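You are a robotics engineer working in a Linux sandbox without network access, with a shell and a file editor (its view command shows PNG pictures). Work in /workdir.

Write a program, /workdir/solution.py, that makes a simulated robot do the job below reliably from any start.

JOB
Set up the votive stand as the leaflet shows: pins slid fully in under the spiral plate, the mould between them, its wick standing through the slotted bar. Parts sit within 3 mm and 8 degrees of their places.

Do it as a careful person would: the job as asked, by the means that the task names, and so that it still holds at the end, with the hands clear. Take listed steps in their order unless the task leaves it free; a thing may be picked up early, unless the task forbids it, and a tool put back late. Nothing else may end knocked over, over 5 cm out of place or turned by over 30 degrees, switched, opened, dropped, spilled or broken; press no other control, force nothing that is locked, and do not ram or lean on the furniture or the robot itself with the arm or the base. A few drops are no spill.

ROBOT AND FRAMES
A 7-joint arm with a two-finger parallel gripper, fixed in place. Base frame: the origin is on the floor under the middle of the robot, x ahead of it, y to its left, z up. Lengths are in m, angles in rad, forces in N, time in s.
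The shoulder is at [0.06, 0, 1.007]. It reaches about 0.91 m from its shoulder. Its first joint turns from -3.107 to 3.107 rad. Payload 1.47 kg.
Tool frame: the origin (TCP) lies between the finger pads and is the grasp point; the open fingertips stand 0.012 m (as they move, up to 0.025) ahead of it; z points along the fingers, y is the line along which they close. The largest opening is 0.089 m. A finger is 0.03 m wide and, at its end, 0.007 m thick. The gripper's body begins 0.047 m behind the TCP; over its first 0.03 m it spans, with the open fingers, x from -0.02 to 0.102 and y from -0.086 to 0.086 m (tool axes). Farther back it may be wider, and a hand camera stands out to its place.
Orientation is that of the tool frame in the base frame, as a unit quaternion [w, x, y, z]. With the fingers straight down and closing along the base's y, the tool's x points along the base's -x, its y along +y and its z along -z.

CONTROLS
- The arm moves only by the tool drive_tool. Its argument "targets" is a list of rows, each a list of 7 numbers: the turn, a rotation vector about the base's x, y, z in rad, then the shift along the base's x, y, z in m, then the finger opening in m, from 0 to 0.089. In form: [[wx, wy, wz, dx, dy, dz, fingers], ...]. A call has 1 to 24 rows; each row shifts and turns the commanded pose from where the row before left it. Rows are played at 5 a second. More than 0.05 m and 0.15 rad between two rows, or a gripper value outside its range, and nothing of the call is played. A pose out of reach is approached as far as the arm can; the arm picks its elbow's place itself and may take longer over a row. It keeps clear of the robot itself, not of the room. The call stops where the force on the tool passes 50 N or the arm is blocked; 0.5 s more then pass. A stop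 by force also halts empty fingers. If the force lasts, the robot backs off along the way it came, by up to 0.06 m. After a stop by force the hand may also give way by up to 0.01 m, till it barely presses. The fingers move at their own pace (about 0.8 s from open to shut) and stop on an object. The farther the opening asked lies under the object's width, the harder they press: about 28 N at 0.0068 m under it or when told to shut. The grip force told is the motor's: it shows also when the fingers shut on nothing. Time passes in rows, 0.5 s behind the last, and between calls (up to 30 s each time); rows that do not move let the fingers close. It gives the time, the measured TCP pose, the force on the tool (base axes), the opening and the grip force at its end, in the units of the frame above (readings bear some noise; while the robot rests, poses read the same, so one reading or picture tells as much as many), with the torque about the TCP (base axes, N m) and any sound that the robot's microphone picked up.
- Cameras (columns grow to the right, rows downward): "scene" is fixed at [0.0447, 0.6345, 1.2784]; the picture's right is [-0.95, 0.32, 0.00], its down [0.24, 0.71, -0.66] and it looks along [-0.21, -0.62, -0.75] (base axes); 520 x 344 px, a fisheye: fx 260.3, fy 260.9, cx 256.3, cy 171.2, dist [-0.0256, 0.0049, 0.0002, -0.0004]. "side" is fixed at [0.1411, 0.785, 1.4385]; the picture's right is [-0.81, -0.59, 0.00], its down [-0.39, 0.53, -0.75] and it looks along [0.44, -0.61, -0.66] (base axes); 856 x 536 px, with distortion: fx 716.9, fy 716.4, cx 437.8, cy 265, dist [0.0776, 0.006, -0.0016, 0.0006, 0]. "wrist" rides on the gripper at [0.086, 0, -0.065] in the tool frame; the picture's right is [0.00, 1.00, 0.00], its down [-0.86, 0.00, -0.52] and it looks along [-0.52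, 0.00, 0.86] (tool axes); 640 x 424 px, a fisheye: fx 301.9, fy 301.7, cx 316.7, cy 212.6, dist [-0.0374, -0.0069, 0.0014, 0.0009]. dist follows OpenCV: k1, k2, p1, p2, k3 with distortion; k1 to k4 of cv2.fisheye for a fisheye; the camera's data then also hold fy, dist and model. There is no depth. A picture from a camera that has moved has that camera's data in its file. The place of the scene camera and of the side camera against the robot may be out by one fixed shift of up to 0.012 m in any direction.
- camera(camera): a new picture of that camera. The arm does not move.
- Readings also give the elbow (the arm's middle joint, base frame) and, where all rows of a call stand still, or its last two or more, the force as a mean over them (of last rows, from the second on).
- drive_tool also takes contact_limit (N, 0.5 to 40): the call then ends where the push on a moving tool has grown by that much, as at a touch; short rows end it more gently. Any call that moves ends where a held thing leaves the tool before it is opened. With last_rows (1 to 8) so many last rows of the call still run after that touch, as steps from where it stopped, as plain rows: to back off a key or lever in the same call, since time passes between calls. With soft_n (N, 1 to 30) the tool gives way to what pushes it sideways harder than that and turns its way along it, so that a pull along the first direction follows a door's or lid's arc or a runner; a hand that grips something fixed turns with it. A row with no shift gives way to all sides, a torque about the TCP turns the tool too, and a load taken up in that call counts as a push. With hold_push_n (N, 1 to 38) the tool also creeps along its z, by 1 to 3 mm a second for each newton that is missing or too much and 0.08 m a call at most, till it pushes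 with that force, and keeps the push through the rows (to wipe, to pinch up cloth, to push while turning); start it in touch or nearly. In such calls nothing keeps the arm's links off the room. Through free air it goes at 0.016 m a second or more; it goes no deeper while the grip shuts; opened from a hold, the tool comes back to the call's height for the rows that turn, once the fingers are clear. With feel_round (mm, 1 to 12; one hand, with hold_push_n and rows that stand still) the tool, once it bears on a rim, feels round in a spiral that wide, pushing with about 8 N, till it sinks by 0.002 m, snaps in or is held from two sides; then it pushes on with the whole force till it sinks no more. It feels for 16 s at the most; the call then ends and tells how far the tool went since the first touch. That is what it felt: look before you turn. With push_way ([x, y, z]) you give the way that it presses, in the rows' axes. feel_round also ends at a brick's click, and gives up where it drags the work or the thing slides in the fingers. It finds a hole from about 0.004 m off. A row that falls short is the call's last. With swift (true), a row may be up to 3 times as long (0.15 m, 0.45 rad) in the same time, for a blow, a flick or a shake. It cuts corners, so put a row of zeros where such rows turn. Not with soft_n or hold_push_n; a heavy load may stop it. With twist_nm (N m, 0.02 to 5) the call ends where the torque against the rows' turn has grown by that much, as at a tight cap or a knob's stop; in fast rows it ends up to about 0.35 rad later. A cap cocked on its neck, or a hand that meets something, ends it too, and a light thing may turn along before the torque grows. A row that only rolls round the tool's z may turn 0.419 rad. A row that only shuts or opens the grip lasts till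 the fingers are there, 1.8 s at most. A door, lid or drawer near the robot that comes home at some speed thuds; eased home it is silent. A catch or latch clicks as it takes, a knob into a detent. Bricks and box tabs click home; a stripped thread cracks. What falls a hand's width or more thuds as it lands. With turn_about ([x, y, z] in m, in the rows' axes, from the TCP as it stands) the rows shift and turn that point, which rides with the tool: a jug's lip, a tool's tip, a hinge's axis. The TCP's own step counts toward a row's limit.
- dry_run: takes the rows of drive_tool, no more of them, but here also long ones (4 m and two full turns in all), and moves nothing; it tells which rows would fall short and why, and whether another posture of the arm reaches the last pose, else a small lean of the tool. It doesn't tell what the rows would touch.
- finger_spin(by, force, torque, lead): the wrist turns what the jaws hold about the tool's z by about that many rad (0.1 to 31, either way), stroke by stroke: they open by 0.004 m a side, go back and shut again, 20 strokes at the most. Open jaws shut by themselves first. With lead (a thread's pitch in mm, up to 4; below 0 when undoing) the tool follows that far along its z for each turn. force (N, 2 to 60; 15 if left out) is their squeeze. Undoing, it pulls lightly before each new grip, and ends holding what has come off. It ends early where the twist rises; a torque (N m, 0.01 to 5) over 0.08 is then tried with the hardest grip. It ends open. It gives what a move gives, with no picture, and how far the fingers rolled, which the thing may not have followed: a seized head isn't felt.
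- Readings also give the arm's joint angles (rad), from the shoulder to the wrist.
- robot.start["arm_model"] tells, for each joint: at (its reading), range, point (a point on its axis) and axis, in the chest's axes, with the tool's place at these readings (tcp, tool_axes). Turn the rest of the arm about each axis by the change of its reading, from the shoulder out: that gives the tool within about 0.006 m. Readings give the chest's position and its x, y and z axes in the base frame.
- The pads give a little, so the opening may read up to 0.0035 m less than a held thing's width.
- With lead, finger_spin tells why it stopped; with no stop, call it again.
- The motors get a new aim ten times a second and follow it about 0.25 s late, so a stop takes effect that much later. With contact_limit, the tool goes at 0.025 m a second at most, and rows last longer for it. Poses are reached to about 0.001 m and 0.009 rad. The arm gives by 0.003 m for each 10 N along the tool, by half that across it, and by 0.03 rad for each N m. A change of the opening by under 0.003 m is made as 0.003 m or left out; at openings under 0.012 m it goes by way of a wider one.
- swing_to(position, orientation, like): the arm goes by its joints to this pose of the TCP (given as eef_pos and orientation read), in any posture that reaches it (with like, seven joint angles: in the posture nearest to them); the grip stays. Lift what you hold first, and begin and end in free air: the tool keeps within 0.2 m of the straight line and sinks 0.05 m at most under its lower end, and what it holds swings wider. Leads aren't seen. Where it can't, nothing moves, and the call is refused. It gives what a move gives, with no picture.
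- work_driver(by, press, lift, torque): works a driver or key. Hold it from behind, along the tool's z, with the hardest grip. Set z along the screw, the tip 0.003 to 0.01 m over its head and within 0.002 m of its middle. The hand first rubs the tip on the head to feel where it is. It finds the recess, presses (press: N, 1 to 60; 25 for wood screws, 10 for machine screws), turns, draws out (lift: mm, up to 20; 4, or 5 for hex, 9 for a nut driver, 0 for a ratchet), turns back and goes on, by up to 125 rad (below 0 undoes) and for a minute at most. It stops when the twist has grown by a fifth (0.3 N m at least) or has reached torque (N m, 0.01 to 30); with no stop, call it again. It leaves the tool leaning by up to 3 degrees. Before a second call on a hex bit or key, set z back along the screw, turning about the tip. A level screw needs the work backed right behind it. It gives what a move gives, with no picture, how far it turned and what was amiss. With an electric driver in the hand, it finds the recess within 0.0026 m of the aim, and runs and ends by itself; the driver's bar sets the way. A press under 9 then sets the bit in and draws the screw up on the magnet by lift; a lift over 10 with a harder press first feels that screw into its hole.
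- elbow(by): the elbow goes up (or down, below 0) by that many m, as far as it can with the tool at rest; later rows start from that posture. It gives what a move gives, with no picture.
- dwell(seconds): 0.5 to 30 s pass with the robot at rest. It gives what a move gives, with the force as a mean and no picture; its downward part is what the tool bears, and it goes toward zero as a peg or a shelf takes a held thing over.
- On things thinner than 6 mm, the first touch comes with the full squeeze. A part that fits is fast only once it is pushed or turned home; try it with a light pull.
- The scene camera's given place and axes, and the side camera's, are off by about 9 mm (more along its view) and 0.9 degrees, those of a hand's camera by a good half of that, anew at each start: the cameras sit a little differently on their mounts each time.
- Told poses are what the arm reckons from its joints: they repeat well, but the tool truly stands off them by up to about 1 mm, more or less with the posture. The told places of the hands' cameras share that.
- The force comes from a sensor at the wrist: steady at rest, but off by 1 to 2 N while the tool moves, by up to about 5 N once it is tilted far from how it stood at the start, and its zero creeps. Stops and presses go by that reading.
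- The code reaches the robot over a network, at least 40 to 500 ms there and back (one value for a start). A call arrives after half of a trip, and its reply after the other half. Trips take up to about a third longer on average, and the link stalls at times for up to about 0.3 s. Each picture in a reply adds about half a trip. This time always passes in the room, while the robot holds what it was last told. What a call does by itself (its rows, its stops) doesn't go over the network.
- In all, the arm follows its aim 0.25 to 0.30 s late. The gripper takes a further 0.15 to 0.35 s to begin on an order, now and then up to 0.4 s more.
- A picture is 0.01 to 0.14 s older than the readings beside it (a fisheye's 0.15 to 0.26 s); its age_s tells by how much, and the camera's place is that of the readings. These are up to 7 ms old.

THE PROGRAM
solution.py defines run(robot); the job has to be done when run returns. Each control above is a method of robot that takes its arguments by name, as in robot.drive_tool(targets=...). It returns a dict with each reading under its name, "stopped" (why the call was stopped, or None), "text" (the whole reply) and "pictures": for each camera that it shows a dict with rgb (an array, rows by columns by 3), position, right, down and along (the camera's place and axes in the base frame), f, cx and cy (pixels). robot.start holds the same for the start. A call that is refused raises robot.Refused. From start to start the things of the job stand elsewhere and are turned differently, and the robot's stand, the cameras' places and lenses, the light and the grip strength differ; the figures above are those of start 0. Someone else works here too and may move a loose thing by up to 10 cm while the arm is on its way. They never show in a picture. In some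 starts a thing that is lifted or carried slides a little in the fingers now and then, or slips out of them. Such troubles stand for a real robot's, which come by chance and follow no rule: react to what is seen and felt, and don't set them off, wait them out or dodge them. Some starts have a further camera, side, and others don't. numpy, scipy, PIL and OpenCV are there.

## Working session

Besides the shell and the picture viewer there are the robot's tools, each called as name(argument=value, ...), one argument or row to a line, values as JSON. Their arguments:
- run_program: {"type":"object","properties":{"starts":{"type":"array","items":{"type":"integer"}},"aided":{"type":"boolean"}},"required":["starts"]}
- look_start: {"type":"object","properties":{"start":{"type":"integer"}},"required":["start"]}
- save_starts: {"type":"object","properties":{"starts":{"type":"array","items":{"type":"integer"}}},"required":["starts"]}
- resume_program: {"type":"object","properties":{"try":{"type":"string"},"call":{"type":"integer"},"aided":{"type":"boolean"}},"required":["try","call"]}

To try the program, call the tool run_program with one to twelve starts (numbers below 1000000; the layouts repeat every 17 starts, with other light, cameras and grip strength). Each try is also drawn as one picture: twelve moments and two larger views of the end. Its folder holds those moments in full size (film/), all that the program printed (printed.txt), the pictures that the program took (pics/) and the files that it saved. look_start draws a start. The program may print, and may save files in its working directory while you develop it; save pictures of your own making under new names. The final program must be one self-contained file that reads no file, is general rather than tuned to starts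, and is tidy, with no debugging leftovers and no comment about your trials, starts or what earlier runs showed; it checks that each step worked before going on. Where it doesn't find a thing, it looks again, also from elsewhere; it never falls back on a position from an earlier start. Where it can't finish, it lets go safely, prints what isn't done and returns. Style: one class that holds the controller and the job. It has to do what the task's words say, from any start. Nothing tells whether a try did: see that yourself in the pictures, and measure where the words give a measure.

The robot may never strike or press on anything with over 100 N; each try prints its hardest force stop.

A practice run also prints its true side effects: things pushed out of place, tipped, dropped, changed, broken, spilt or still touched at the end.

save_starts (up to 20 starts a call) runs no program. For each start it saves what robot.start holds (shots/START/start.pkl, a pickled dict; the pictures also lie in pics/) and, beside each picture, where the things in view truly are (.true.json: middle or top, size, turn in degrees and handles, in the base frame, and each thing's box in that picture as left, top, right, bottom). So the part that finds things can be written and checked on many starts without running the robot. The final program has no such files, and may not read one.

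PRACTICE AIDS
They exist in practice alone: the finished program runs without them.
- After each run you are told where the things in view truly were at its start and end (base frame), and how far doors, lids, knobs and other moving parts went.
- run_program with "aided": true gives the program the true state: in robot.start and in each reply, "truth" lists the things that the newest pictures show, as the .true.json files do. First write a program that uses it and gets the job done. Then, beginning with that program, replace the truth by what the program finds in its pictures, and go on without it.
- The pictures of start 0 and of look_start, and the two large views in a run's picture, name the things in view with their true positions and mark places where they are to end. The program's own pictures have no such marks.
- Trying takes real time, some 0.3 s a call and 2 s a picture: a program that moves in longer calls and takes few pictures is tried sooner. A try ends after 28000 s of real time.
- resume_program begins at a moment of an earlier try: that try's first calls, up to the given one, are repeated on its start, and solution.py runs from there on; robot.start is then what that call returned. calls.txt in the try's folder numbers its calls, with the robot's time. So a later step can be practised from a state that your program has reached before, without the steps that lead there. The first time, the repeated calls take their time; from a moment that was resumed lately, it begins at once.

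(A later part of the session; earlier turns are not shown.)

```bash
cd /workdir; ls dev; wc -l dev/part1.py dev/part2.py dev/debug.py solution.py; cat dev/build.sh; cat dev/part1.py
```

```text
build.sh
cam.py
collect.py
crop.py
ctl.py
debug.py
ed.py
fit0.py
layouts.py
log.sh
mont.py
off.py
part1.py
part1_old.py
part2.py
part2_old.py
resume
show.py
stray.py
t_hunt.py
t_hunts.py
t_neg.py
   754 dev/part1.py
   718 dev/part2.py
   105 dev/debug.py
  1577 solution.py
  3154 total
#!/bin/sh
cd /workdir
if [ "$1" = final ]; then cat dev/part1.py dev/part2.py > solution.py; else cat dev/part1.py dev/part2.py dev/debug.py $1 > solution.py; fi
python3 -c "import solution" && echo built
"""Sets up the votive stand: pins, spiral plate, mould, wick and slotted bar.

The hand camera is calibrated on the stand's base. Every part is then found by
fitting its outline to pictures, followed in the fingers, put down by touch and
checked in its place. A part that falls is searched for, stood up and fitted
again. Lengths are in mm and angles in degrees throughout; poses are 4 x 4
matrices, and a part's origin is the middle of its underside.
"""
import contextlib
import itertools
from types import SimpleNamespace

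import cv2
import numpy as np
from numpy.linalg import inv, norm
from scipy.ndimage import distance_transform_edt, uniform_filter
from scipy.spatial.transform import Rotation

BENCH = 720.0                       # nominal bench height, measured anew at the base
BASE_TOP, SLOT_FLOOR = 10.0, 3.0    # heights over the bench
SLOT_INNER, SLOT_OUTER, SLOT_WIDTH = 25.0, 56.0, 14.0
PIN_FOOT, PIN_HEIGHT, PIN_HOME = 13.0, 32.0, 31.5
PLATE_THICKNESS, TAB_ANGLE = 6.0, -15.5
MOULD_HEIGHT, MOULD_FLOOR = 50.0, 6.0
WICK_HEIGHT = 78.0
BAR_REST, WICK_REST = 12.0, 4.0     # how high these two wait on their holders
CAMERA_SEAT = np.array([86.0, 0.0, -64.0])      # in the tool frame
CAMERA_AXIS = np.array([-0.517, 0.0, 0.856])
SHOULDER = np.array([60.0, 0.0, 1007.0])
ARM_LENGTH, WRIST_OFFSET, HAND_LENGTH = 649.0, 76.0, 247.0
TURN_STEP = 0.5                     # the arm settles in steps of 1 mm and of this angle


# ---------------------------------------------------------------- geometry

def frame(x=0.0, y=0.0, z=0.0, yaw=0.0):
    """A level pose."""
    return offset([x, y, z, 0.0, 0.0, yaw])


def rotations(turns):
    """The matrices of rotation vectors."""
    return Rotation.from_rotvec(np.reshape(turns, (-1, 3)), degrees=True).as_matrix().reshape(*np.shape(turns), 3)


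def offset(change):
    """The pose given by a shift and a rotation vector."""
    pose = np.eye(4)
    pose[:3, :3] = rotations(change[3:6])
    pose[:3, 3] = change[:3]
    return pose


def pitched(angle):
    """The tool pointing down, leant by an angle that raises its camera side."""
    return offset([0, 0, 0, 0, -angle, 0]) @ np.diag([1.0, -1.0, -1.0, 1.0])


def apply(pose, points):
    return np.asarray(points, float) @ pose[:3, :3].T + pose[:3, 3]


def unit(vectors):
    return vectors / np.maximum(norm(vectors, axis=-1, keepdims=True), 1e-9)


def wrap(angle, period=360.0):
    return (angle + period / 2) % period - period / 2


def bearing(vector):
    return np.degrees(np.arctan2(vector[1], vector[0]))


def yaw_of(pose):
    return bearing(pose[:, 0])


def lean_of(pose):
    return np.degrees(np.arccos(np.clip(pose[2, 2], -1, 1)))


def apart(a, b):
    """Level distance between two poses."""
    return norm(a[:2, 3] - b[:2, 3])


def turn_between(a, b):
    """The rotation vector, in base axes, that takes pose a to pose b."""
    return Rotation.from_matrix(b[:3, :3] @ a[:3, :3].T).as_rotvec(degrees=True)


def distance(a, b):
    """How far two poses differ, a degree counting as a millimetre."""
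    return np.hypot(norm((a - b)[:3, 3]), norm(turn_between(a, b)))


def turned(pose, turn):
    """A pose turned about its own origin by a rotation vector in base axes."""
    return offset([*pose[:3, 3], *turn]) @ frame(*-pose[:3, 3]) @ pose


def at_height(pose, z):
    return frame(z=z - pose[2, 3]) @ pose


def azimuth(pose):
    """The direction in which the arm stretches to a pose."""
    return bearing(pose[:3, 3] - SHOULDER)


def twist(tool):
    """How far the hand is turned from the arm's direction; the wrist stops short of half a turn."""
    return wrap(yaw_of(tool) - azimuth(tool))


def stretch(tool):
    """How long the arm has to be for a tool pose."""
    wrist = apply(tool, [0, 0, -HAND_LENGTH]) - SHOULDER
    along = wrist @ tool[:3, 2]
    return np.hypot(along, norm(wrist - along * tool[:3, 2]) - WRIST_OFFSET)


def in_reach(tool, margin=8.0):
    """Whether the arm can take a pose without swinging its elbow out to the right, where the wall is."""
    leftward = frame(yaw=azimuth(tool))[:3, 1] @ tool[:3, 2]
    return 250 < stretch(tool) <= ARM_LENGTH - margin and abs(twist(tool)) <= 166 and leftward < 0.56


def drawn_in(tool):
    """A pose brought as far towards the shoulder as the arm's length demands."""
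    while stretch(tool) > ARM_LENGTH - 8 and norm((SHOULDER - tool[:3, 3])[:2]) > 300:
        tool = frame(*(4 * unit((SHOULDER - tool[:3, 3])[:2]))) @ tool
    return tool


def way_out(tool):
    """The steepest way up on which the open fingers do not move sideways."""
    return unit([0, 0, 1] - tool[2, 1] * tool[:3, 1])


def route(start, goal, pace):
    """Tool poses along a straight move, on which the wrist turns within its range."""
    headings = [azimuth(pose) + twist(pose) for pose in (start, goal)]
    first, last = (inv(frame(*pose[:3, 3], heading)) @ pose for pose, heading in zip((start, goal), headings))
    lean, shift, swing = turn_between(first, last), goal[:3, 3] - start[:3, 3], headings[1] - headings[0]
    count = int(np.ceil(max(norm(shift) / pace, np.hypot(norm(lean), swing) / min(7.0, 2 + pace / 5), 1) - 1e-6))
    return [frame(*(start[:3, 3] + t * shift), headings[0] + t * swing) @ offset([0, 0, 0, *(t * lean)]) @ first
            for t in np.arange(1, count + 1) / count]


def lattice(*ticks):
    return np.array(list(itertools.product(*ticks)), float)


def box(low, high, yaw=0.0):
    """A box as (pose of its middle, half sizes)."""
    low, high = np.array(low, float), np.array(high, float)
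    return frame(yaw=yaw) @ frame(*(low + high) / 2), np.abs(high - low) / 2


def drum(radius, bottom, top):
    """Four boxes that enclose a cylinder."""
    side = radius * np.tan(np.pi / 8)
    return [box((-radius, -side, bottom), (radius, side, top), yaw) for yaw in (0, 45, 90, 135)]


def placed(pose, boxes):
    return [(pose @ middle, half) for middle, half in boxes]


def corners(solid):
    return apply(solid[0], lattice(*zip(-solid[1], solid[1])))


def heights(boxes):
    """The lowest and the highest level of some boxes."""
    levels = [corners(solid)[:, 2] for solid in boxes]
    return np.min(levels), np.max(levels)


def hidden(eye, points, boxes):
    """Which points are screened from the eye by one of the boxes."""
    rays = (points - eye).reshape(-1, 3)
    ways, covered = unit(rays), np.zeros(len(rays), bool)
    for middle, half in boxes:
        centre = middle[:3, 3] - eye
        near = np.flatnonzero((ways @ centre) ** 2 > centre @ centre - half @ half)
        start, way = -centre @ middle[:3, :3], rays[near] @ middle[:3, :3] + 1e-9
        a, b = (-half - start) / way, (half - start) / way
        enter, leave = np.minimum(a, b).max(-1), np.maximum(a, b).min(-1)
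        covered[near] |= (enter < leave) & (enter < 1) & (enter > 0)
    return covered.reshape(points.shape[:-1])


def inside(points, boxes):
    """Which points lie well within one of the boxes."""
    return np.any([(np.abs(apply(inv(middle), points)) < half - 0.5).all(-1) for middle, half in boxes], 0)


def clearance(boxes, others):
    """The least gap between two sets of boxes, by separating axes."""
    a, b = np.array([m for m, _ in boxes])[:, None], np.array([m for m, _ in others])[None]
    half_a, half_b = np.array([h for _, h in boxes])[:, None], np.array([h for _, h in others])[None]
    a, b = np.broadcast_arrays(a, b)
    axes_a, axes_b = a[..., :3, :3].swapaxes(-1, -2), b[..., :3, :3].swapaxes(-1, -2)
    crossed = np.cross(axes_a[..., None, :], axes_b[..., None, :, :]).reshape(*a.shape[:2], 9, 3)
    axes = np.concatenate([axes_a, axes_b, unit(crossed)], -2)
    gaps = (np.abs(axes @ (a - b)[..., :3, 3:])
            - np.abs(axes @ a[..., :3, :3]) @ half_a[..., None]
            - np.abs(axes @ b[..., :3, :3]) @ half_b[..., None])
    return np.where(norm(axes, axis=-1) > 0.5, gaps[..., 0], -np.inf).max(-1).min()


def fingertip(opening):
    """How far the fingertips stand ahead of the TCP; they swing on 55 mm links."""
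    return np.sqrt(55.0 ** 2 - (opening / 2 - 9.0) ** 2) - 30.0


def finger_boxes(opening):
    tip, pad = fingertip(opening), opening / 2
    sections = ((15, 7.5, tip - 18, tip), (15, 13, tip - 40, tip - 18),
                (18, 24, tip - 75, tip - 38), (18, 42, -100, tip - 52))
    return [box((-x, side * pad, back), (x, side * (pad + y), front))
            for side in (1, -1) for x, y, back, front in sections]


def hand_boxes(opening):
    """Fingers, body, camera and the housing on the back of the gripper."""
    return finger_boxes(opening) + [
        box((-40, -55, -250), (40, 55, -62)), box((40, -18, -110), (104, 18, -47)),
        box((-70, -35, -170), (-30, 35, -90))]


# ---------------------------------------------------------------- the parts' shapes
# An outline is (points, tangents), run so that its colour lies to the left as the eye sees it.

def circle(radius, z, count=48, middle=(0.0, 0.0), first=0.0, last=360.0):
    angles = np.radians(np.linspace(first, last, count, endpoint=False))
    return np.c_[middle[0] + radius * np.cos(angles), middle[1] + radius * np.sin(angles),
                 np.full(count, float(z))]


def rectangle(x0, x1, width, z):
    return np.array([[x0, -width / 2, z], [x1, -width / 2, z], [x1, width / 2, z], [x0, width / 2, z]])


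def trace(polygon, spacing):
    """Samples along a closed polygon that keep away from its corners."""
    points, tangents = [], []
    for a, b in zip(polygon, np.roll(polygon, -1, 0)):
        count = max(1, int(norm(b - a) / spacing) - 1)
        points.append(a + (b - a) * np.arange(1, count + 1)[:, None] / (count + 1))
        tangents.append(np.tile(unit(b - a), (count, 1)))
    return np.vstack(points), np.vstack(tangents)


def silhouette(vertices, eye, spacing):
    """The outline of a convex solid."""
    ahead = unit(vertices.mean(0) - eye)
    right = unit(np.cross(ahead, [0.31, 0.83, 0.47]))
    seen = (vertices - eye) @ np.array([right, np.cross(right, ahead), ahead]).T
    flat = (1000 * seen[:, :2] / seen[:, 2:]).astype(np.float32)
    return trace(vertices[cv2.convexHull(flat, returnPoints=False).ravel()], spacing)


def join(outlines):
    return tuple(np.vstack(column) for column in zip(*outlines))


def only(outline, keep):
    return outline[0][keep], outline[1][keep]


def spiral_slot(quarter):
    """One slot of the plate, clockwise: its middle runs from radius 32 to 46 within one radian."""
    angles = np.linspace(0, 1, 14)
    middle = (32 + 14 * angles)[:, None] * np.c_[np.cos(angles), np.sin(angles)]
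    along = unit(np.gradient(middle, axis=0, edge_order=2))
    out = 4.7 * np.c_[along[:, 1], -along[:, 0]]
    heights = np.full((13, 1), PLATE_THICKNESS)
    ends = [circle(4.7, PLATE_THICKNESS, 6, middle[k], bearing(s * out[k]), bearing(s * out[k]) + 180)
            for k, s in ((-1, 1), (0, -1))]
    ring = np.vstack([np.c_[(middle + out)[:-1], heights], ends[0],
                      np.c_[(middle - out)[:0:-1], heights], ends[1]])
    return apply(frame(yaw=90 * quarter), ring[::-1])


BASE_SLOTS = join([trace(apply(frame(yaw=yaw), rectangle(SLOT_INNER, SLOT_OUTER, SLOT_WIDTH, BASE_TOP)), 2.0)
                   for yaw in (0, 90, 180, 270)])
PLATE_FACE = join([trace(ring, 4.0) for ring in
                   [circle(58, PLATE_THICKNESS, 80), circle(12, PLATE_THICKNESS, 24)[::-1]]
                   + [spiral_slot(quarter) for quarter in range(4)]])
TAB = box((52, -5, 0), (76, 5, 26), TAB_ANGLE)
FOOT = box((-6.5, -6.5, 0), (6.5, 6.5, 6))
SHAFT = drum(4.2, 6, PIN_HEIGHT)
CLAMP = box((-7.2, -1.6, 1), (7.2, 1.6, 7))
BLADE = box((-6.15, -0.7, 7), (6.15, 0.7, WICK_HEIGHT))
BAR = box((-45, -8, 0), (45, 8, 7))


def base_outline(eye):
    return BASE_SLOTS


def pin_outline(eye):
    """The black foot and the shaft before it."""
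    foot = silhouette(corners(FOOT), eye, 1.0)
    shaft = silhouette(np.vstack([circle(4, 6, 20), circle(4, 29, 20)]), eye, 1.5)
    on_foot = hidden(eye, eye + 2 * (shaft[0] - eye), [box((-5.7, -5.7, 0), (5.7, 5.7, 6))])
    return join([only(foot, ~hidden(eye, foot[0], SHAFT)), only((shaft[0], -shaft[1]), on_foot)])


def whole_pin_outline(eye):
    foot = silhouette(corners(FOOT), eye, 1.5)
    shaft = silhouette(np.vstack([circle(4, 6, 20), circle(4, 28, 20), circle(2.5, PIN_HEIGHT, 10)]), eye, 1.5)
    return join([only(foot, ~hidden(eye, foot[0], SHAFT)), only(shaft, ~hidden(eye, shaft[0], [FOOT]))])


def plate_outline(eye):
    face = only(PLATE_FACE, ~hidden(eye, PLATE_FACE[0], [(TAB[0], TAB[1] + 1.5)]))
    tab = silhouette(corners(TAB), eye, 2.0)
    return join([face, only(tab, ~hidden(eye, eye + 2 * (tab[0] - eye), drum(59, -1, 6)))])


def mould_outline(eye, squeeze=1.0):
    rings = np.vstack([circle(26.8, 0.5), circle(26.8, MOULD_HEIGHT - 0.5)]) * [1, squeeze, 1]
    return silhouette(apply(frame(yaw=bearing(eye)), rings), eye, 3.0)


def held_mould_outline(eye):
    """The soft mould as the hand's camera sees it between the fingers."""
    return mould_outline(eye, 0.93)


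def wick_outline(eye):
    """The upper half of the blade, which stands clear of the holder."""
    blade = silhouette(corners((BLADE[0] @ frame(z=18), BLADE[1] - [0, 0, 18])), eye, 1.5)
    return only(blade, blade[0][:, 2] > 44)


def wick_foot_outline(eye):
    foot = trace(circle(9, 1, 32)[::-1], 2.0)
    return only(foot, ~hidden(eye, foot[0], [CLAMP, (BLADE[0], BLADE[1] + 1)]))


def whole_wick_outline(eye):
    blade = silhouette(corners(BLADE), eye, 3.0)
    foot = silhouette(np.vstack([circle(9, 0, 20), circle(9, 1, 20)]), eye, 2.0)
    clamp = silhouette(corners(CLAMP), eye, 1.5)
    return join([blade, only(clamp, np.abs(clamp[0][:, 0]) > 7), only(foot, ~hidden(eye, foot[0], [CLAMP, BLADE]))])


def bar_outline(eye):
    return join([silhouette(corners(BAR), eye, 2.0), trace(rectangle(-8, 8, 3, 7)[::-1], 1.5)])


def whole_bar_outline(eye):
    """The silhouette, and the broad face that is turned to the eye."""
    return join([silhouette(corners(BAR), eye, 3.0), trace(rectangle(-45, 45, 16, 7 * (eye[2] > 3.5)), 3.0)])


# How things are recognised: an outline and the hue in which it stands out ("any" takes all edges).
LOOKS = {"base": (base_outline, "dark"), "pin": (pin_outline, "dark"), "plate": (plate_outline, "orange"),
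         "mould": (mould_outline, "pink"), "wick": (wick_outline, "orange"), "bar": (bar_outline, "blue"),
         "held mould": (held_mould_outline, "pink"), "held wick": (wick_foot_outline, "orange"),
         "stray pin": (whole_pin_outline, "any"), "stray wick": (whole_wick_outline, "any"),
< truncated lines 400-519 >
...:-2], fall[:, 1:-1], fall[:, 2:]
    worth = np.where((peak >= before) & (peak > after) & (peak > 0.015), peak, 0)
    best = np.arange(len(points)), np.argmax(worth * np.exp(-(steps[2:-2] / reach) ** 2), 1)
    bend = np.minimum(before[best] - 2 * peak[best] + after[best], -1e-6)
    shift = steps[2:-2][best[1]] + 0.25 * (before[best] - after[best]) / bend
    found = worth[best] > 0
    return (points[found], (pixels + shift[:, None] * normals)[found], normals[found]), len(points)


def edge_errors(view, edges, pose, camera=None):
    points, pixels, normals = edges
    return ((project(view, apply(pose, points), camera) - pixels) * normals).sum(1)


def solve(errors, values, spread, scale):
    """Robust least squares on pixel errors; the values are expected near zero, within their spread."""
    values, spread = np.array(values, float), np.array(spread, float)
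    free = np.flatnonzero(spread)
    for _ in range(3):
        now = errors(values)
        slopes = np.stack([(errors(values + step) - now) / 0.01
                           for step in 0.01 * np.eye(len(values))[free]], 1)
        weights = 2.0 / (1 + (now / scale) ** 2)
        values[free] -= np.linalg.solve(
            slopes.T @ (weights[:, None] * slopes) + np.diag(spread[free] ** -2),
            slopes.T @ (weights * now) + values[free] / spread[free] ** 2)
    return values


def refine(views, look, pose, spread, screens=(), axes=None, reaches=(4, 2, 1.5)):
    """Fits a part's pose to the edges in some views.

    spread tells how far it may shift along and turn about the given axes (its own by default).
    Returns the pose and the share of the outline that the pictures bear out.
    """
    axes = pose if axes is None else axes
    local = inv(axes) @ pose
    values = np.zeros(7)

    def errors(v):
        moved = axes @ offset(v) @ local
        return np.concatenate([edge_errors(view, edges, moved) + v[6] for view, edges in zip(views, found)])

    for reach in reaches:
        found, tried = zip(*[find_edges(view, look, axes @ offset(values) @ local, screens, reach)
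                             for view in views])
        values = solve(errors, values, [*spread, 0.2], reach / 3)
    return axes @ offset(values) @ local, np.sum(np.abs(errors(values)) < 0.8) / max(sum(tried), 12)


def search(views, look, poses, radius, step, screens=()):
    """The best of some poses, each tried on a level grid of shifts."""
    ticks = np.arange(-radius, radius + step / 2, step)
    shifts = np.stack(np.meshgrid(ticks, ticks, [0.0]), -1).reshape(-1, 3)
    scores, counts = np.zeros((len(poses), len(shifts))), np.zeros((len(poses), 1))
    for view in views:
        blur = max(0.7, 0.5 * step * view.focal[0] / norm(view.pose[:3, 3] - poses[0][:3, 3]))
        smooth = cv2.GaussianBlur(view.hues[LOOKS[look][1]], (0, 0), blur)
        slopes = [cv2.Sobel(smooth, -1, *order) * blur / 8 for order in ((1, 0), (0, 1))]
        for k, pose in enumerate(poses):
            points, _, normals = visible_outline(view, look, pose, screens)
            stride = len(points) // 70 + 1
            points, normals = points[::stride], normals[::stride]
            if len(points):
                pixels = project(view, apply(pose, points)[:, None] + shifts)
                fall = -sum(lookup(slopes[i], pixels) * normals[:, i:i + 1] for i in (0, 1))
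                scores[k] += np.tanh(fall / 0.06).sum(0)
                counts[k] += len(points)
    scores /= np.maximum(counts, 12)
    k, s = np.unravel_index(np.argmax(scores), scores.shape)
    return frame(*shifts[s]) @ poses[k], scores[k, s]


def bench_map(view, z, screens):
    """The plane at height z seen from above in 2 mm cells: its points, its hues and what is seen of it."""
    points = np.stack(np.meshgrid(np.arange(280.0, 940, 2), np.arange(-320.0, 720, 2), [z]), -1)[:, :, 0]
    pixels = project(view, points)
    hues = {name: lookup(image, pixels) for name, image in view.hues.items()}
    return points, hues, shown(view, points, screens)


def blobs(points, mask, smallest, largest):
    """Middles and long directions of the patches whose area lies between two bounds."""
    count, labels, stats, _ = cv2.connectedComponentsWithStats(mask.astype(np.uint8))
    for k in range(1, count):
        if smallest <= 4 * stats[k, cv2.CC_STAT_AREA] <= largest:
            (x, y), sides, angle = cv2.minAreaRect(points[labels == k][:, :2].astype(np.float32))
            yield frame(x, y, yaw=angle + (90 if sides[0] < sides[1] else 0))


def candidates(name, chart):
    """Places on a bench map where the colours suggest a part."""
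    points, hues, seen = chart
    light = np.maximum(-hues["dark"], 0.15)
    if name == "pin":
        around = cv2.medianBlur(np.clip(light * 128, 0, 255).astype(np.uint8), 25) / 128
        mask = (light < 0.62 * around) & (np.abs(hues["orange"]) < 0.08) & (hues["green"] < 0.05)
        return list(blobs(points, cv2.dilate((mask & seen).astype(np.uint8), np.ones((3, 3))), 120, 1100))
    hue, level, smallest, largest = {
        "base": ("green", 0.1, 5000, 20000), "plate": ("orange", 0.5, 4000, 16000),
        "mould": ("pink", 0.25, 1200, 9000), "wick": ("orange", 0.4, 150, 5000),
        "bar": ("blue", 0.25, 500, 4000)}[name]
    mask = (hues[hue] > level * light) & (light > 0.2) & seen
    return list(blobs(points, mask, smallest, largest))


def turn_to_tab(views, plate, screens):
    """The quarter turn of a plate at which the pictures show its tab."""
    def evidence(pose):
        spot = apply(pose @ frame(yaw=TAB_ANGLE), [[68, 0, 3], [72, 0, 3]])
        return sum(np.sum(shown(view, spot, screens) * (lookup(view.hues["orange"], project(view, spot)) - 0.08))
                   for view in views)

    return max((plate @ frame(yaw=yaw) for yaw in (0, 90, 180, 270)), key=evidence)


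def locate(views, name, guess, radius, screens=()):
    """Looks for an upright part at any yaw near a guess; returns its pose and the outline's support."""
    yaws = {"mould": [0], "wick": range(0, 180, 20), "bar": range(-12, 13, 3)}.get(name, range(0, 90, 6))
    pose, _ = search(views, name, [guess @ frame(yaw=yaw) for yaw in yaws], radius, max(2, radius / 7), screens)
    if name == "plate":
        pose = turn_to_tab(views, pose, screens)
    return refine(views, name, pose, [5, 5, 0, 0, 0, 15 * (name != "mould")], screens)


def material(view, name):
    """How much each pixel looks like a material, from -1 to 1."""
    def around(image):
        return cv2.medianBlur(np.clip(64 + 96 * image, 0, 255).astype(np.uint8), 51) / 96 - 2 / 3

    light = np.maximum(-view.hues["dark"], 0.15)
    orange, pink, blue = (cv2.GaussianBlur(view.hues[hue], (0, 0), 0.8) / light for hue in ("orange", "pink", "blue"))
    shade = light / np.maximum(around(light), 0.15)
    odd = np.max([np.abs(shade - 1) / 0.15, (pink - around(pink)) / 0.05, (around(orange) - orange) / 0.1], 0)
    tests = {"black": [(0.6 - shade) / 0.1, (pink + 0.2) / 0.05],
             "metal": [2 * odd - 2, (shade - 0.4) / 0.1, (pink + 0.17) / 0.05],
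             "grey": [odd - 0.5, (0.3 - orange) / 0.1],
             "orange": [(orange - 0.5) / 0.1], "pink": [(pink - 0.25) / 0.1], "blue": [(blue - 0.2) / 0.1],
             "brown": [(orange - 0.3) / 0.1, (pink - 0.19 * orange) / 0.05, (0.7 * orange - pink) / 0.1]}
    return np.clip(np.min(tests[name], 0), -1, 1).astype(np.float32)


def likeness(views, name, pose):
    """How much the pictures show a part's main material where a pose puts it, from -1 to 1."""
    stuff, points = next(iter(PARTS[name].stuff.items()))
    points, screens = apply(pose, points), placed(pose, SHAFT) if name == "pin" else []
    return np.mean(np.concatenate([[0]] + [lookup(material(view, stuff), project(view, points))[
        shown(view, points, screens)] for view in views]))


def hollowness(views, mould, screens):
    """How much the mould's rim and its mouth differ in light; a middling value where neither is seen."""
    rim, mouth = (apply(mould, circle(radius, MOULD_HEIGHT)) for radius in (23, 17))
    contrasts = [[0.06]]
    for view in views:
        if unit(view.pose[:3, 3] - rim.mean(0)) @ mould[:3, 2] > 0.18:
            a, b = (lookup(view.hues["dark"], project(view, ring)) - 0.01 for ring in (rim, mouth))
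            contrasts.append(np.abs(a / b - 1)[shown(view, rim, screens) & shown(view, mouth, screens)])
    return np.mean(np.concatenate(contrasts))


def slot_width(views, bar, screens):
    """How wide the bar's slot looks in its top face: less than on the chamfered underside. Middling if unseen."""
    strips = apply(bar, lattice((-20, 20, -6, -3, 0, 3, 6), np.arange(-5, 5, 0.25), [7])).reshape(7, -1, 3)
    widths = [4.9]
    for view in views:
        if unit(view.pose[:3, 3] - bar[:3, 3]) @ bar[:3, 2] > 0.3 and shown(view, strips, screens).all():
            shades = [lookup(view.hues[hue], project(view, strips)) for hue in ("blue", "dark")]
            widths.append(0.25 * np.sum(np.minimum(*[shade[2:].mean(0) / shade[:2].mean() for shade in shades]) < 0.75))
    return np.mean(widths)


def standing_pin(views, cells, black, screens):
    """Fits an upright pin to the blackest cells, if it can: its shaft then mirrors the ground and hardly shows."""
    size = np.rint(np.array([9, 9, 4]) / (cells[1, 1, 1] - cells[0, 0, 0])).astype(int)
    black = uniform_filter(black, np.maximum(size, 1))
    for _ in range(3):
        spot = cells.reshape(-1, 3)[np.argmax(black)]
        black = np.where(norm(cells - spot, axis=-1) < 8, -np.inf, black)
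        pose, _ = search(views, "pin", [frame(*(spot - [0, 0, depth]), yaw) for yaw in range(0, 90, 10)
                                        for depth in (2, 5)], 4, 1, screens)
        pose, support = refine(views, "pin", pose, [2, 2, 2, 5, 5, 8], screens)
        if support > 0.7 and not inside(apply(pose, lattice([0], [0], (2, 4, 12))), screens).any():
            return pose, support
    return None


def hunt(views, name, low, high, screens):
    """Finds a part that may lie in any way between two corners; returns its pose and how sure that is.

    The views vote on the material in each cell of that space. Random poses then climb towards the
    cells that suit them and rest on something, and the edges in the pictures decide between the best.
    """
    part, random = PARTS[name], np.random.default_rng(0)
    cell = max(1.5, np.cbrt(np.prod(high - low) / 5e5))
    cells = np.stack(np.meshgrid(*map(np.arange, low, high, [cell] * 3), indexing="ij"), -1)
    flat, middle = cells.reshape(len(cells), -1, 3), np.array([0, 0, part.middle])
    filled = inside(cells, screens)
    votes = dict.fromkeys(part.stuff, -2.0 * filled)
    for view in views:
        pixels, seen = project(view, flat), shown(view, flat, screens)
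        for stuff in votes:
            vote = lookup(material(view, stuff), pixels)
            votes[stuff] = votes[stuff] + (seen * (vote + np.minimum(vote, 0)) / len(views)).reshape(cells.shape[:3])
    if name == "pin" and (standing := standing_pin(views, cells, votes["black"], screens)):
        return standing
    walled = {stuff: np.pad(volume, 1, constant_values=-2) for stuff, volume in votes.items()}

    gaps = np.pad(distance_transform_edt(~filled & (cells[..., 2] > low[2]), cell), 1, "edge")

    def worth(turns, places):
        total, gap = 0.0, 14.0
        for stuff, points in part.stuff.items():
            at = (points - middle) @ turns.swapaxes(-1, -2) + places[..., None, :]
            index = np.clip(np.rint((at - low) / cell).astype(int) + 1, 0, np.array(cells.shape[:3]) + 1)
            index = tuple(np.moveaxis(index, -1, 0))
            total, gap = total + walled[stuff][index].mean(-1), np.minimum(gap, gaps[index].min(-1))
        return total / len(walled) - np.maximum(gap - 4, 0) / 20

    stuff, points = next(iter(part.stuff.items()))
    odds = np.maximum(votes[stuff].ravel(), 0).astype(float) ** 2 + 1e-9
    turns = Rotation.from_quat(random.normal(size=(40000, 4))).as_matrix()
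    places = (random.choice(cells.reshape(-1, 3), len(turns), p=odds / odds.sum())
              - (turns @ random.choice(points - middle, len(turns))[..., None])[..., 0])
    for count, size in zip((600, 600, 300, 300, *[150] * 12), np.geomspace(5, 0.6, 16)):
        best = np.argsort(-worth(turns, places))[:count]
        steps = size * random.normal(size=(count, 40, 6)) * (np.arange(40) > 0)[:, None]
        steps[:, 30:] /= 3      # these are also spun about the part's axis, and some turned over
        spins = random.uniform(-180, 180, (count, 40, 1)) * (np.arange(40) >= 30)[:, None] * part.spine
        turns = turns[best, None] @ rotations(3 * steps[..., 3:]) @ rotations(spins)
        turns[:, 37:] *= [1, -1, -1]
        places = places[best, None] + 0.6 * steps[..., :3]
        best = np.arange(count), np.argmax(worth(turns, places), 1)
        turns, places = turns[best], places[best]
    fits = []
    for k, roll in zip(np.argsort(-worth(turns, places))[::2], [0] * 15 + list(range(-84, 85, 12))):
        axes = frame(*places[k])
        axes[:3, :3] = turns[k] @ rotations(np.multiply(roll, part.spine))
        pose, support = refine(views, look_of("stray", name), axes @ frame(*-middle), [3, 3, 3, 8, 8, 15],
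                               screens, axes, (8, 5, 3, 2, 1.5))
        fits.append((pose, support + worth(pose[:3, :3], apply(pose, middle)) / 2))
    pose, trust = max(fits, key=lambda fit: fit[1])
    ways_up = pose, pose @ offset([0, 0, 2 * part.middle, 180, 0, 0])
    if name == "mould":
        return max(ways_up, key=lambda way: hollowness(views, way, screens)), trust
    if name == "bar":
        return min(ways_up, key=lambda way: slot_width(views, way, screens) + lean_of(way) / 1000), trust
    return pose, trust


def find_leaflet(views, base):
    """The leaning sheet behind the base, as a box: where its print coincides in two views."""
    prints = [cv2.GaussianBlur(v.hues["dark"], (0, 0), 1.5) - cv2.GaussianBlur(v.hues["dark"], (0, 0), 5)
              for v in views]
    across = np.arange(-400.0, 400, 4)
    sheet = np.stack(np.meshgrid([0.0], across, np.arange(20.0, 150, 4), indexing="ij"), -1)[0]

    def agreement(guess):
        pose = frame(*(base[:3, 3] + [guess[0], 0, 0]), guess[1]) @ offset([0, 0, 0, 0, 32, 0])
        points = apply(pose, sheet)
        a, b = (np.tanh(lookup(image, project(view, points)) / 0.05) for image, view in zip(prints, views))
        sums = np.convolve((a * b).mean(1) - 0.02, np.ones(100) / 100, "same")
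        return sums.max(), guess, pose @ frame(y=across[np.argmax(sums)])

    guess = np.zeros(2)
    for steps in (lattice(range(80, 220, 4), range(-12, 13, 3)), lattice(range(-4, 5), np.arange(-2, 2.1, 0.5))):
        score, guess, pose = max(map(agreement, guess + steps), key=lambda fit: fit[0])
    return placed(pose, [box((-1, -218, 6), (90, 218, 300))]) if score > 0.03 else []
```

```bash
cd /workdir; sed -n 340,465p dev/part1.py
```

```text
def wick_foot_outline(eye):
    foot = trace(circle(9, 1, 32)[::-1], 2.0)
    return only(foot, ~hidden(eye, foot[0], [CLAMP, (BLADE[0], BLADE[1] + 1)]))


def whole_wick_outline(eye):
    blade = silhouette(corners(BLADE), eye, 3.0)
    foot = silhouette(np.vstack([circle(9, 0, 20), circle(9, 1, 20)]), eye, 2.0)
    clamp = silhouette(corners(CLAMP), eye, 1.5)
    return join([blade, only(clamp, np.abs(clamp[0][:, 0]) > 7), only(foot, ~hidden(eye, foot[0], [CLAMP, BLADE]))])


def bar_outline(eye):
    return join([silhouette(corners(BAR), eye, 2.0), trace(rectangle(-8, 8, 3, 7)[::-1], 1.5)])


def whole_bar_outline(eye):
    """The silhouette, and the broad face that is turned to the eye."""
    return join([silhouette(corners(BAR), eye, 3.0), trace(rectangle(-45, 45, 16, 7 * (eye[2] > 3.5)), 3.0)])


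# How things are recognised: an outline and the hue in which it stands out ("any" takes all edges).
LOOKS = {"base": (base_outline, "dark"), "pin": (pin_outline, "dark"), "plate": (plate_outline, "orange"),
         "mould": (mould_outline, "pink"), "wick": (wick_outline, "orange"), "bar": (bar_outline, "blue"),
         "held mould": (held_mould_outline, "pink"), "held wick": (wick_foot_outline, "orange"),
         "stray pin": (whole_pin_outline, "any"), "stray wick": (whole_wick_outline, "any"),
         "stray bar": (whole_bar_outline, "any")}


def look_of(state, name):
    return f"{state} {name}" if f"{state} {name}" in LOOKS else name


# solid: boxes round the part; stuff: points inside it, by material; middle: its middle's height;
# spine: the axis about which it is most alike; period: the turn after which it looks the same;
# steady: the lean from which it rights itself;
# keys: what has to fit; width, gape, shut: the opening on it, before it and asked for to hold it;
# pinch, depth: the middle of the patch that the pads hold, and its reach above and below that;
# slides: how it may shift and turn in the fingers; holds: for a lying part, places on its long
# axis, each with the depth to which the pads pass it.
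PARTS = {
    "pin": SimpleNamespace(
        solid=[FOOT, box((-4, -4, 0), (4, 4, PIN_HEIGHT))],
        stuff={"black": lattice((-5, 0, 5), (-5, 0, 5), (1.5, 4.5)),
               "metal": lattice((-1.6, 1.6), (-1.6, 1.6), range(9, 31, 4))},
        middle=16.0, spine=(0, 0, 1), period=90, steady=15, keys=circle(6.5, 0, 4),
        width=8.0, gape=22.0, shut=0.0, pinch=frame(z=23), depth=9.0, slides=[1, 0.25, 0.3, 0.3, 1, 4],
        holds=[(22, 3), (28.5, 2.7), (24, 1.5), (3, 1), (3, -2)]),
    "plate": SimpleNamespace(
        solid=drum(58, 0, PLATE_THICKNESS) + [TAB],
        stuff={"orange": np.vstack([circle(16, 3, 8), circle(55, 3, 20),
                                    apply(TAB[0], lattice((-8, 0, 9), [0], (-10, 0, 10)))])},
        middle=3.0, spine=(0, 0, 1), period=360, steady=30, keys=circle(PIN_HOME, 0, 4), width=10.0, gape=24.0, shut=2.0,
        pinch=TAB[0] @ frame(z=4.5, yaw=180), depth=8.5, slides=[1, 1, 1, 1, 2, 1], holds=[]),
    "mould": SimpleNamespace(
        solid=drum(27, 0, MOULD_FLOOR) + [box((21, -11.2, 0), (27, 11.2, MOULD_HEIGHT), yaw) for yaw in range(0, 360, 45)],
        stuff={"pink": np.vstack([circle(25.5, z, 16) for z in (1.5, 48.5)])},
        middle=25.0, spine=(0, 0, 1), period=0, steady=20, keys=circle(8, 0, 4), width=50.0, gape=70.0, shut=46.0,
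        pinch=frame(z=41), depth=9.0, slides=[1, 0.6, 1, 0.5, 1, 0], holds=[(12, 12), (25, 12), (38, 12), (25, 5)]),
    "wick": SimpleNamespace(
        solid=drum(9, 0, 1) + [CLAMP, BLADE],
        stuff={"brown": lattice((-5, 5), [0], np.linspace(9, 77, 14)),
               "grey": np.vstack([lattice((-5, 0, 5), [0], (3, 5.5)), circle(7, 0.5, 8)])},
        middle=39.0, spine=(0, 0, 1), period=180, steady=15, keys=circle(9, 0, 4), width=1.4, gape=24.0, shut=0.0,
        pinch=frame(z=69), depth=9.0, slides=[1, 0.4, 0.3, 0.5, 1, 0.5],
        holds=[(along, bite) for along in (10, 22, 36, 50, 68) for bite in (3.5, 2)]),
    "bar": SimpleNamespace(
        solid=[BAR], stuff={"blue": lattice(np.linspace(-44, 44, 8), (-7, 7), (1, 6))},
        middle=3.5, spine=(1, 0, 0), period=180, steady=80, keys=circle(7, 0, 2), width=16.0, gape=28.0, shut=0.0,
        pinch=frame(z=4.75), depth=2.25, slides=[1, 0.6, 1, 1, 2, 1],
        holds=[(along, bite) for along in (0, -34, 34) for bite in (2, -2)]),
}


# ---------------------------------------------------------------- pictures

def make_view(picture, tool, opening, mount):
    """A picture of the hand camera, balanced on the grey bench and split into hues."""
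    rgb = cv2.GaussianBlur(picture["rgb"].astype(np.float32), (0, 0), 0.6)
    sample = rgb[20:-60:4, 70:-70:4].reshape(-1, 3) + 1
    sample = sample[sample.sum(1) > np.percentile(sample.sum(1), 40)]
    tints = sample / sample.mean(1, keepdims=True)
    grey = np.ones(3)
    for spread in (0.25, 0.12, 0.06):
        misfit = np.abs(tints - grey).max(1)
        bench = misfit <= max(spread, np.percentile(misfit, 10))
        grey = np.median(tints[bench], 0)
    rgb /= grey * np.median(sample[bench].mean(1))
    red, green, blue = cv2.split(rgb)
    light, orange, pink = (red + green + blue) / 3, red - blue, red + blue - 2 * green
    told = np.eye(4)
    told[:3, :3] = Rotation.from_matrix(
        np.array([picture["right"], picture["down"], picture["along"]]).T).as_matrix()
    told[:3, 3] = 1000 * np.array(picture["position"])
    return SimpleNamespace(
        hues={"dark": -light, "orange": orange, "blue": -orange, "pink": pink, "green": -pink,
              "any": cv2.merge([light / 4.6, orange / 2.5, pink / 4])},
        told=told, pose=told @ mount, tool=tool, fingers=placed(tool, finger_boxes(opening)),
        focal=np.array([picture["f"], picture["fy"]]), centre=np.array([picture["cx"], picture["cy"]]),
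        lens=np.array(picture["dist"]), size=np.array(rgb.shape[1::-1]))


def project(view, points, pose=None):
    """Pixels of base-frame points in the fisheye picture."""
    pose = view.pose if pose is None else pose
    local = (points - pose[:3, 3]) @ pose[:3, :3]
    angle = np.arctan2(norm(local[..., :2], axis=-1), local[..., 2])[..., None]
    bent = angle * np.polyval([*view.lens[3::-1], 1.0], np.minimum(angle, 1.3) ** 2)
    return unit(local[..., :2]) * bent * view.focal + view.centre


def shown(view, points, screens=()):
    """Which points lie in the picture and are covered by neither the fingers nor the screens."""
    pixels = project(view, points)
    framed = ((pixels > 5) & (pixels < view.size - [5, 28])).all(-1)
    framed &= norm(pixels - view.centre, axis=-1) < view.focal[0]
    grown = [(middle, half + 0.7) for middle, half in [*view.fingers, *screens]]
    return framed & ~hidden(view.pose[:3, 3], points, grown)


def lookup(image, pixels):
    flat = pixels.reshape(len(pixels), -1, 2).astype(np.float32)
    return cv2.remap(image, flat, None, cv2.INTER_CUBIC).reshape(pixels.shape[:-1] + image.shape[2:])
```

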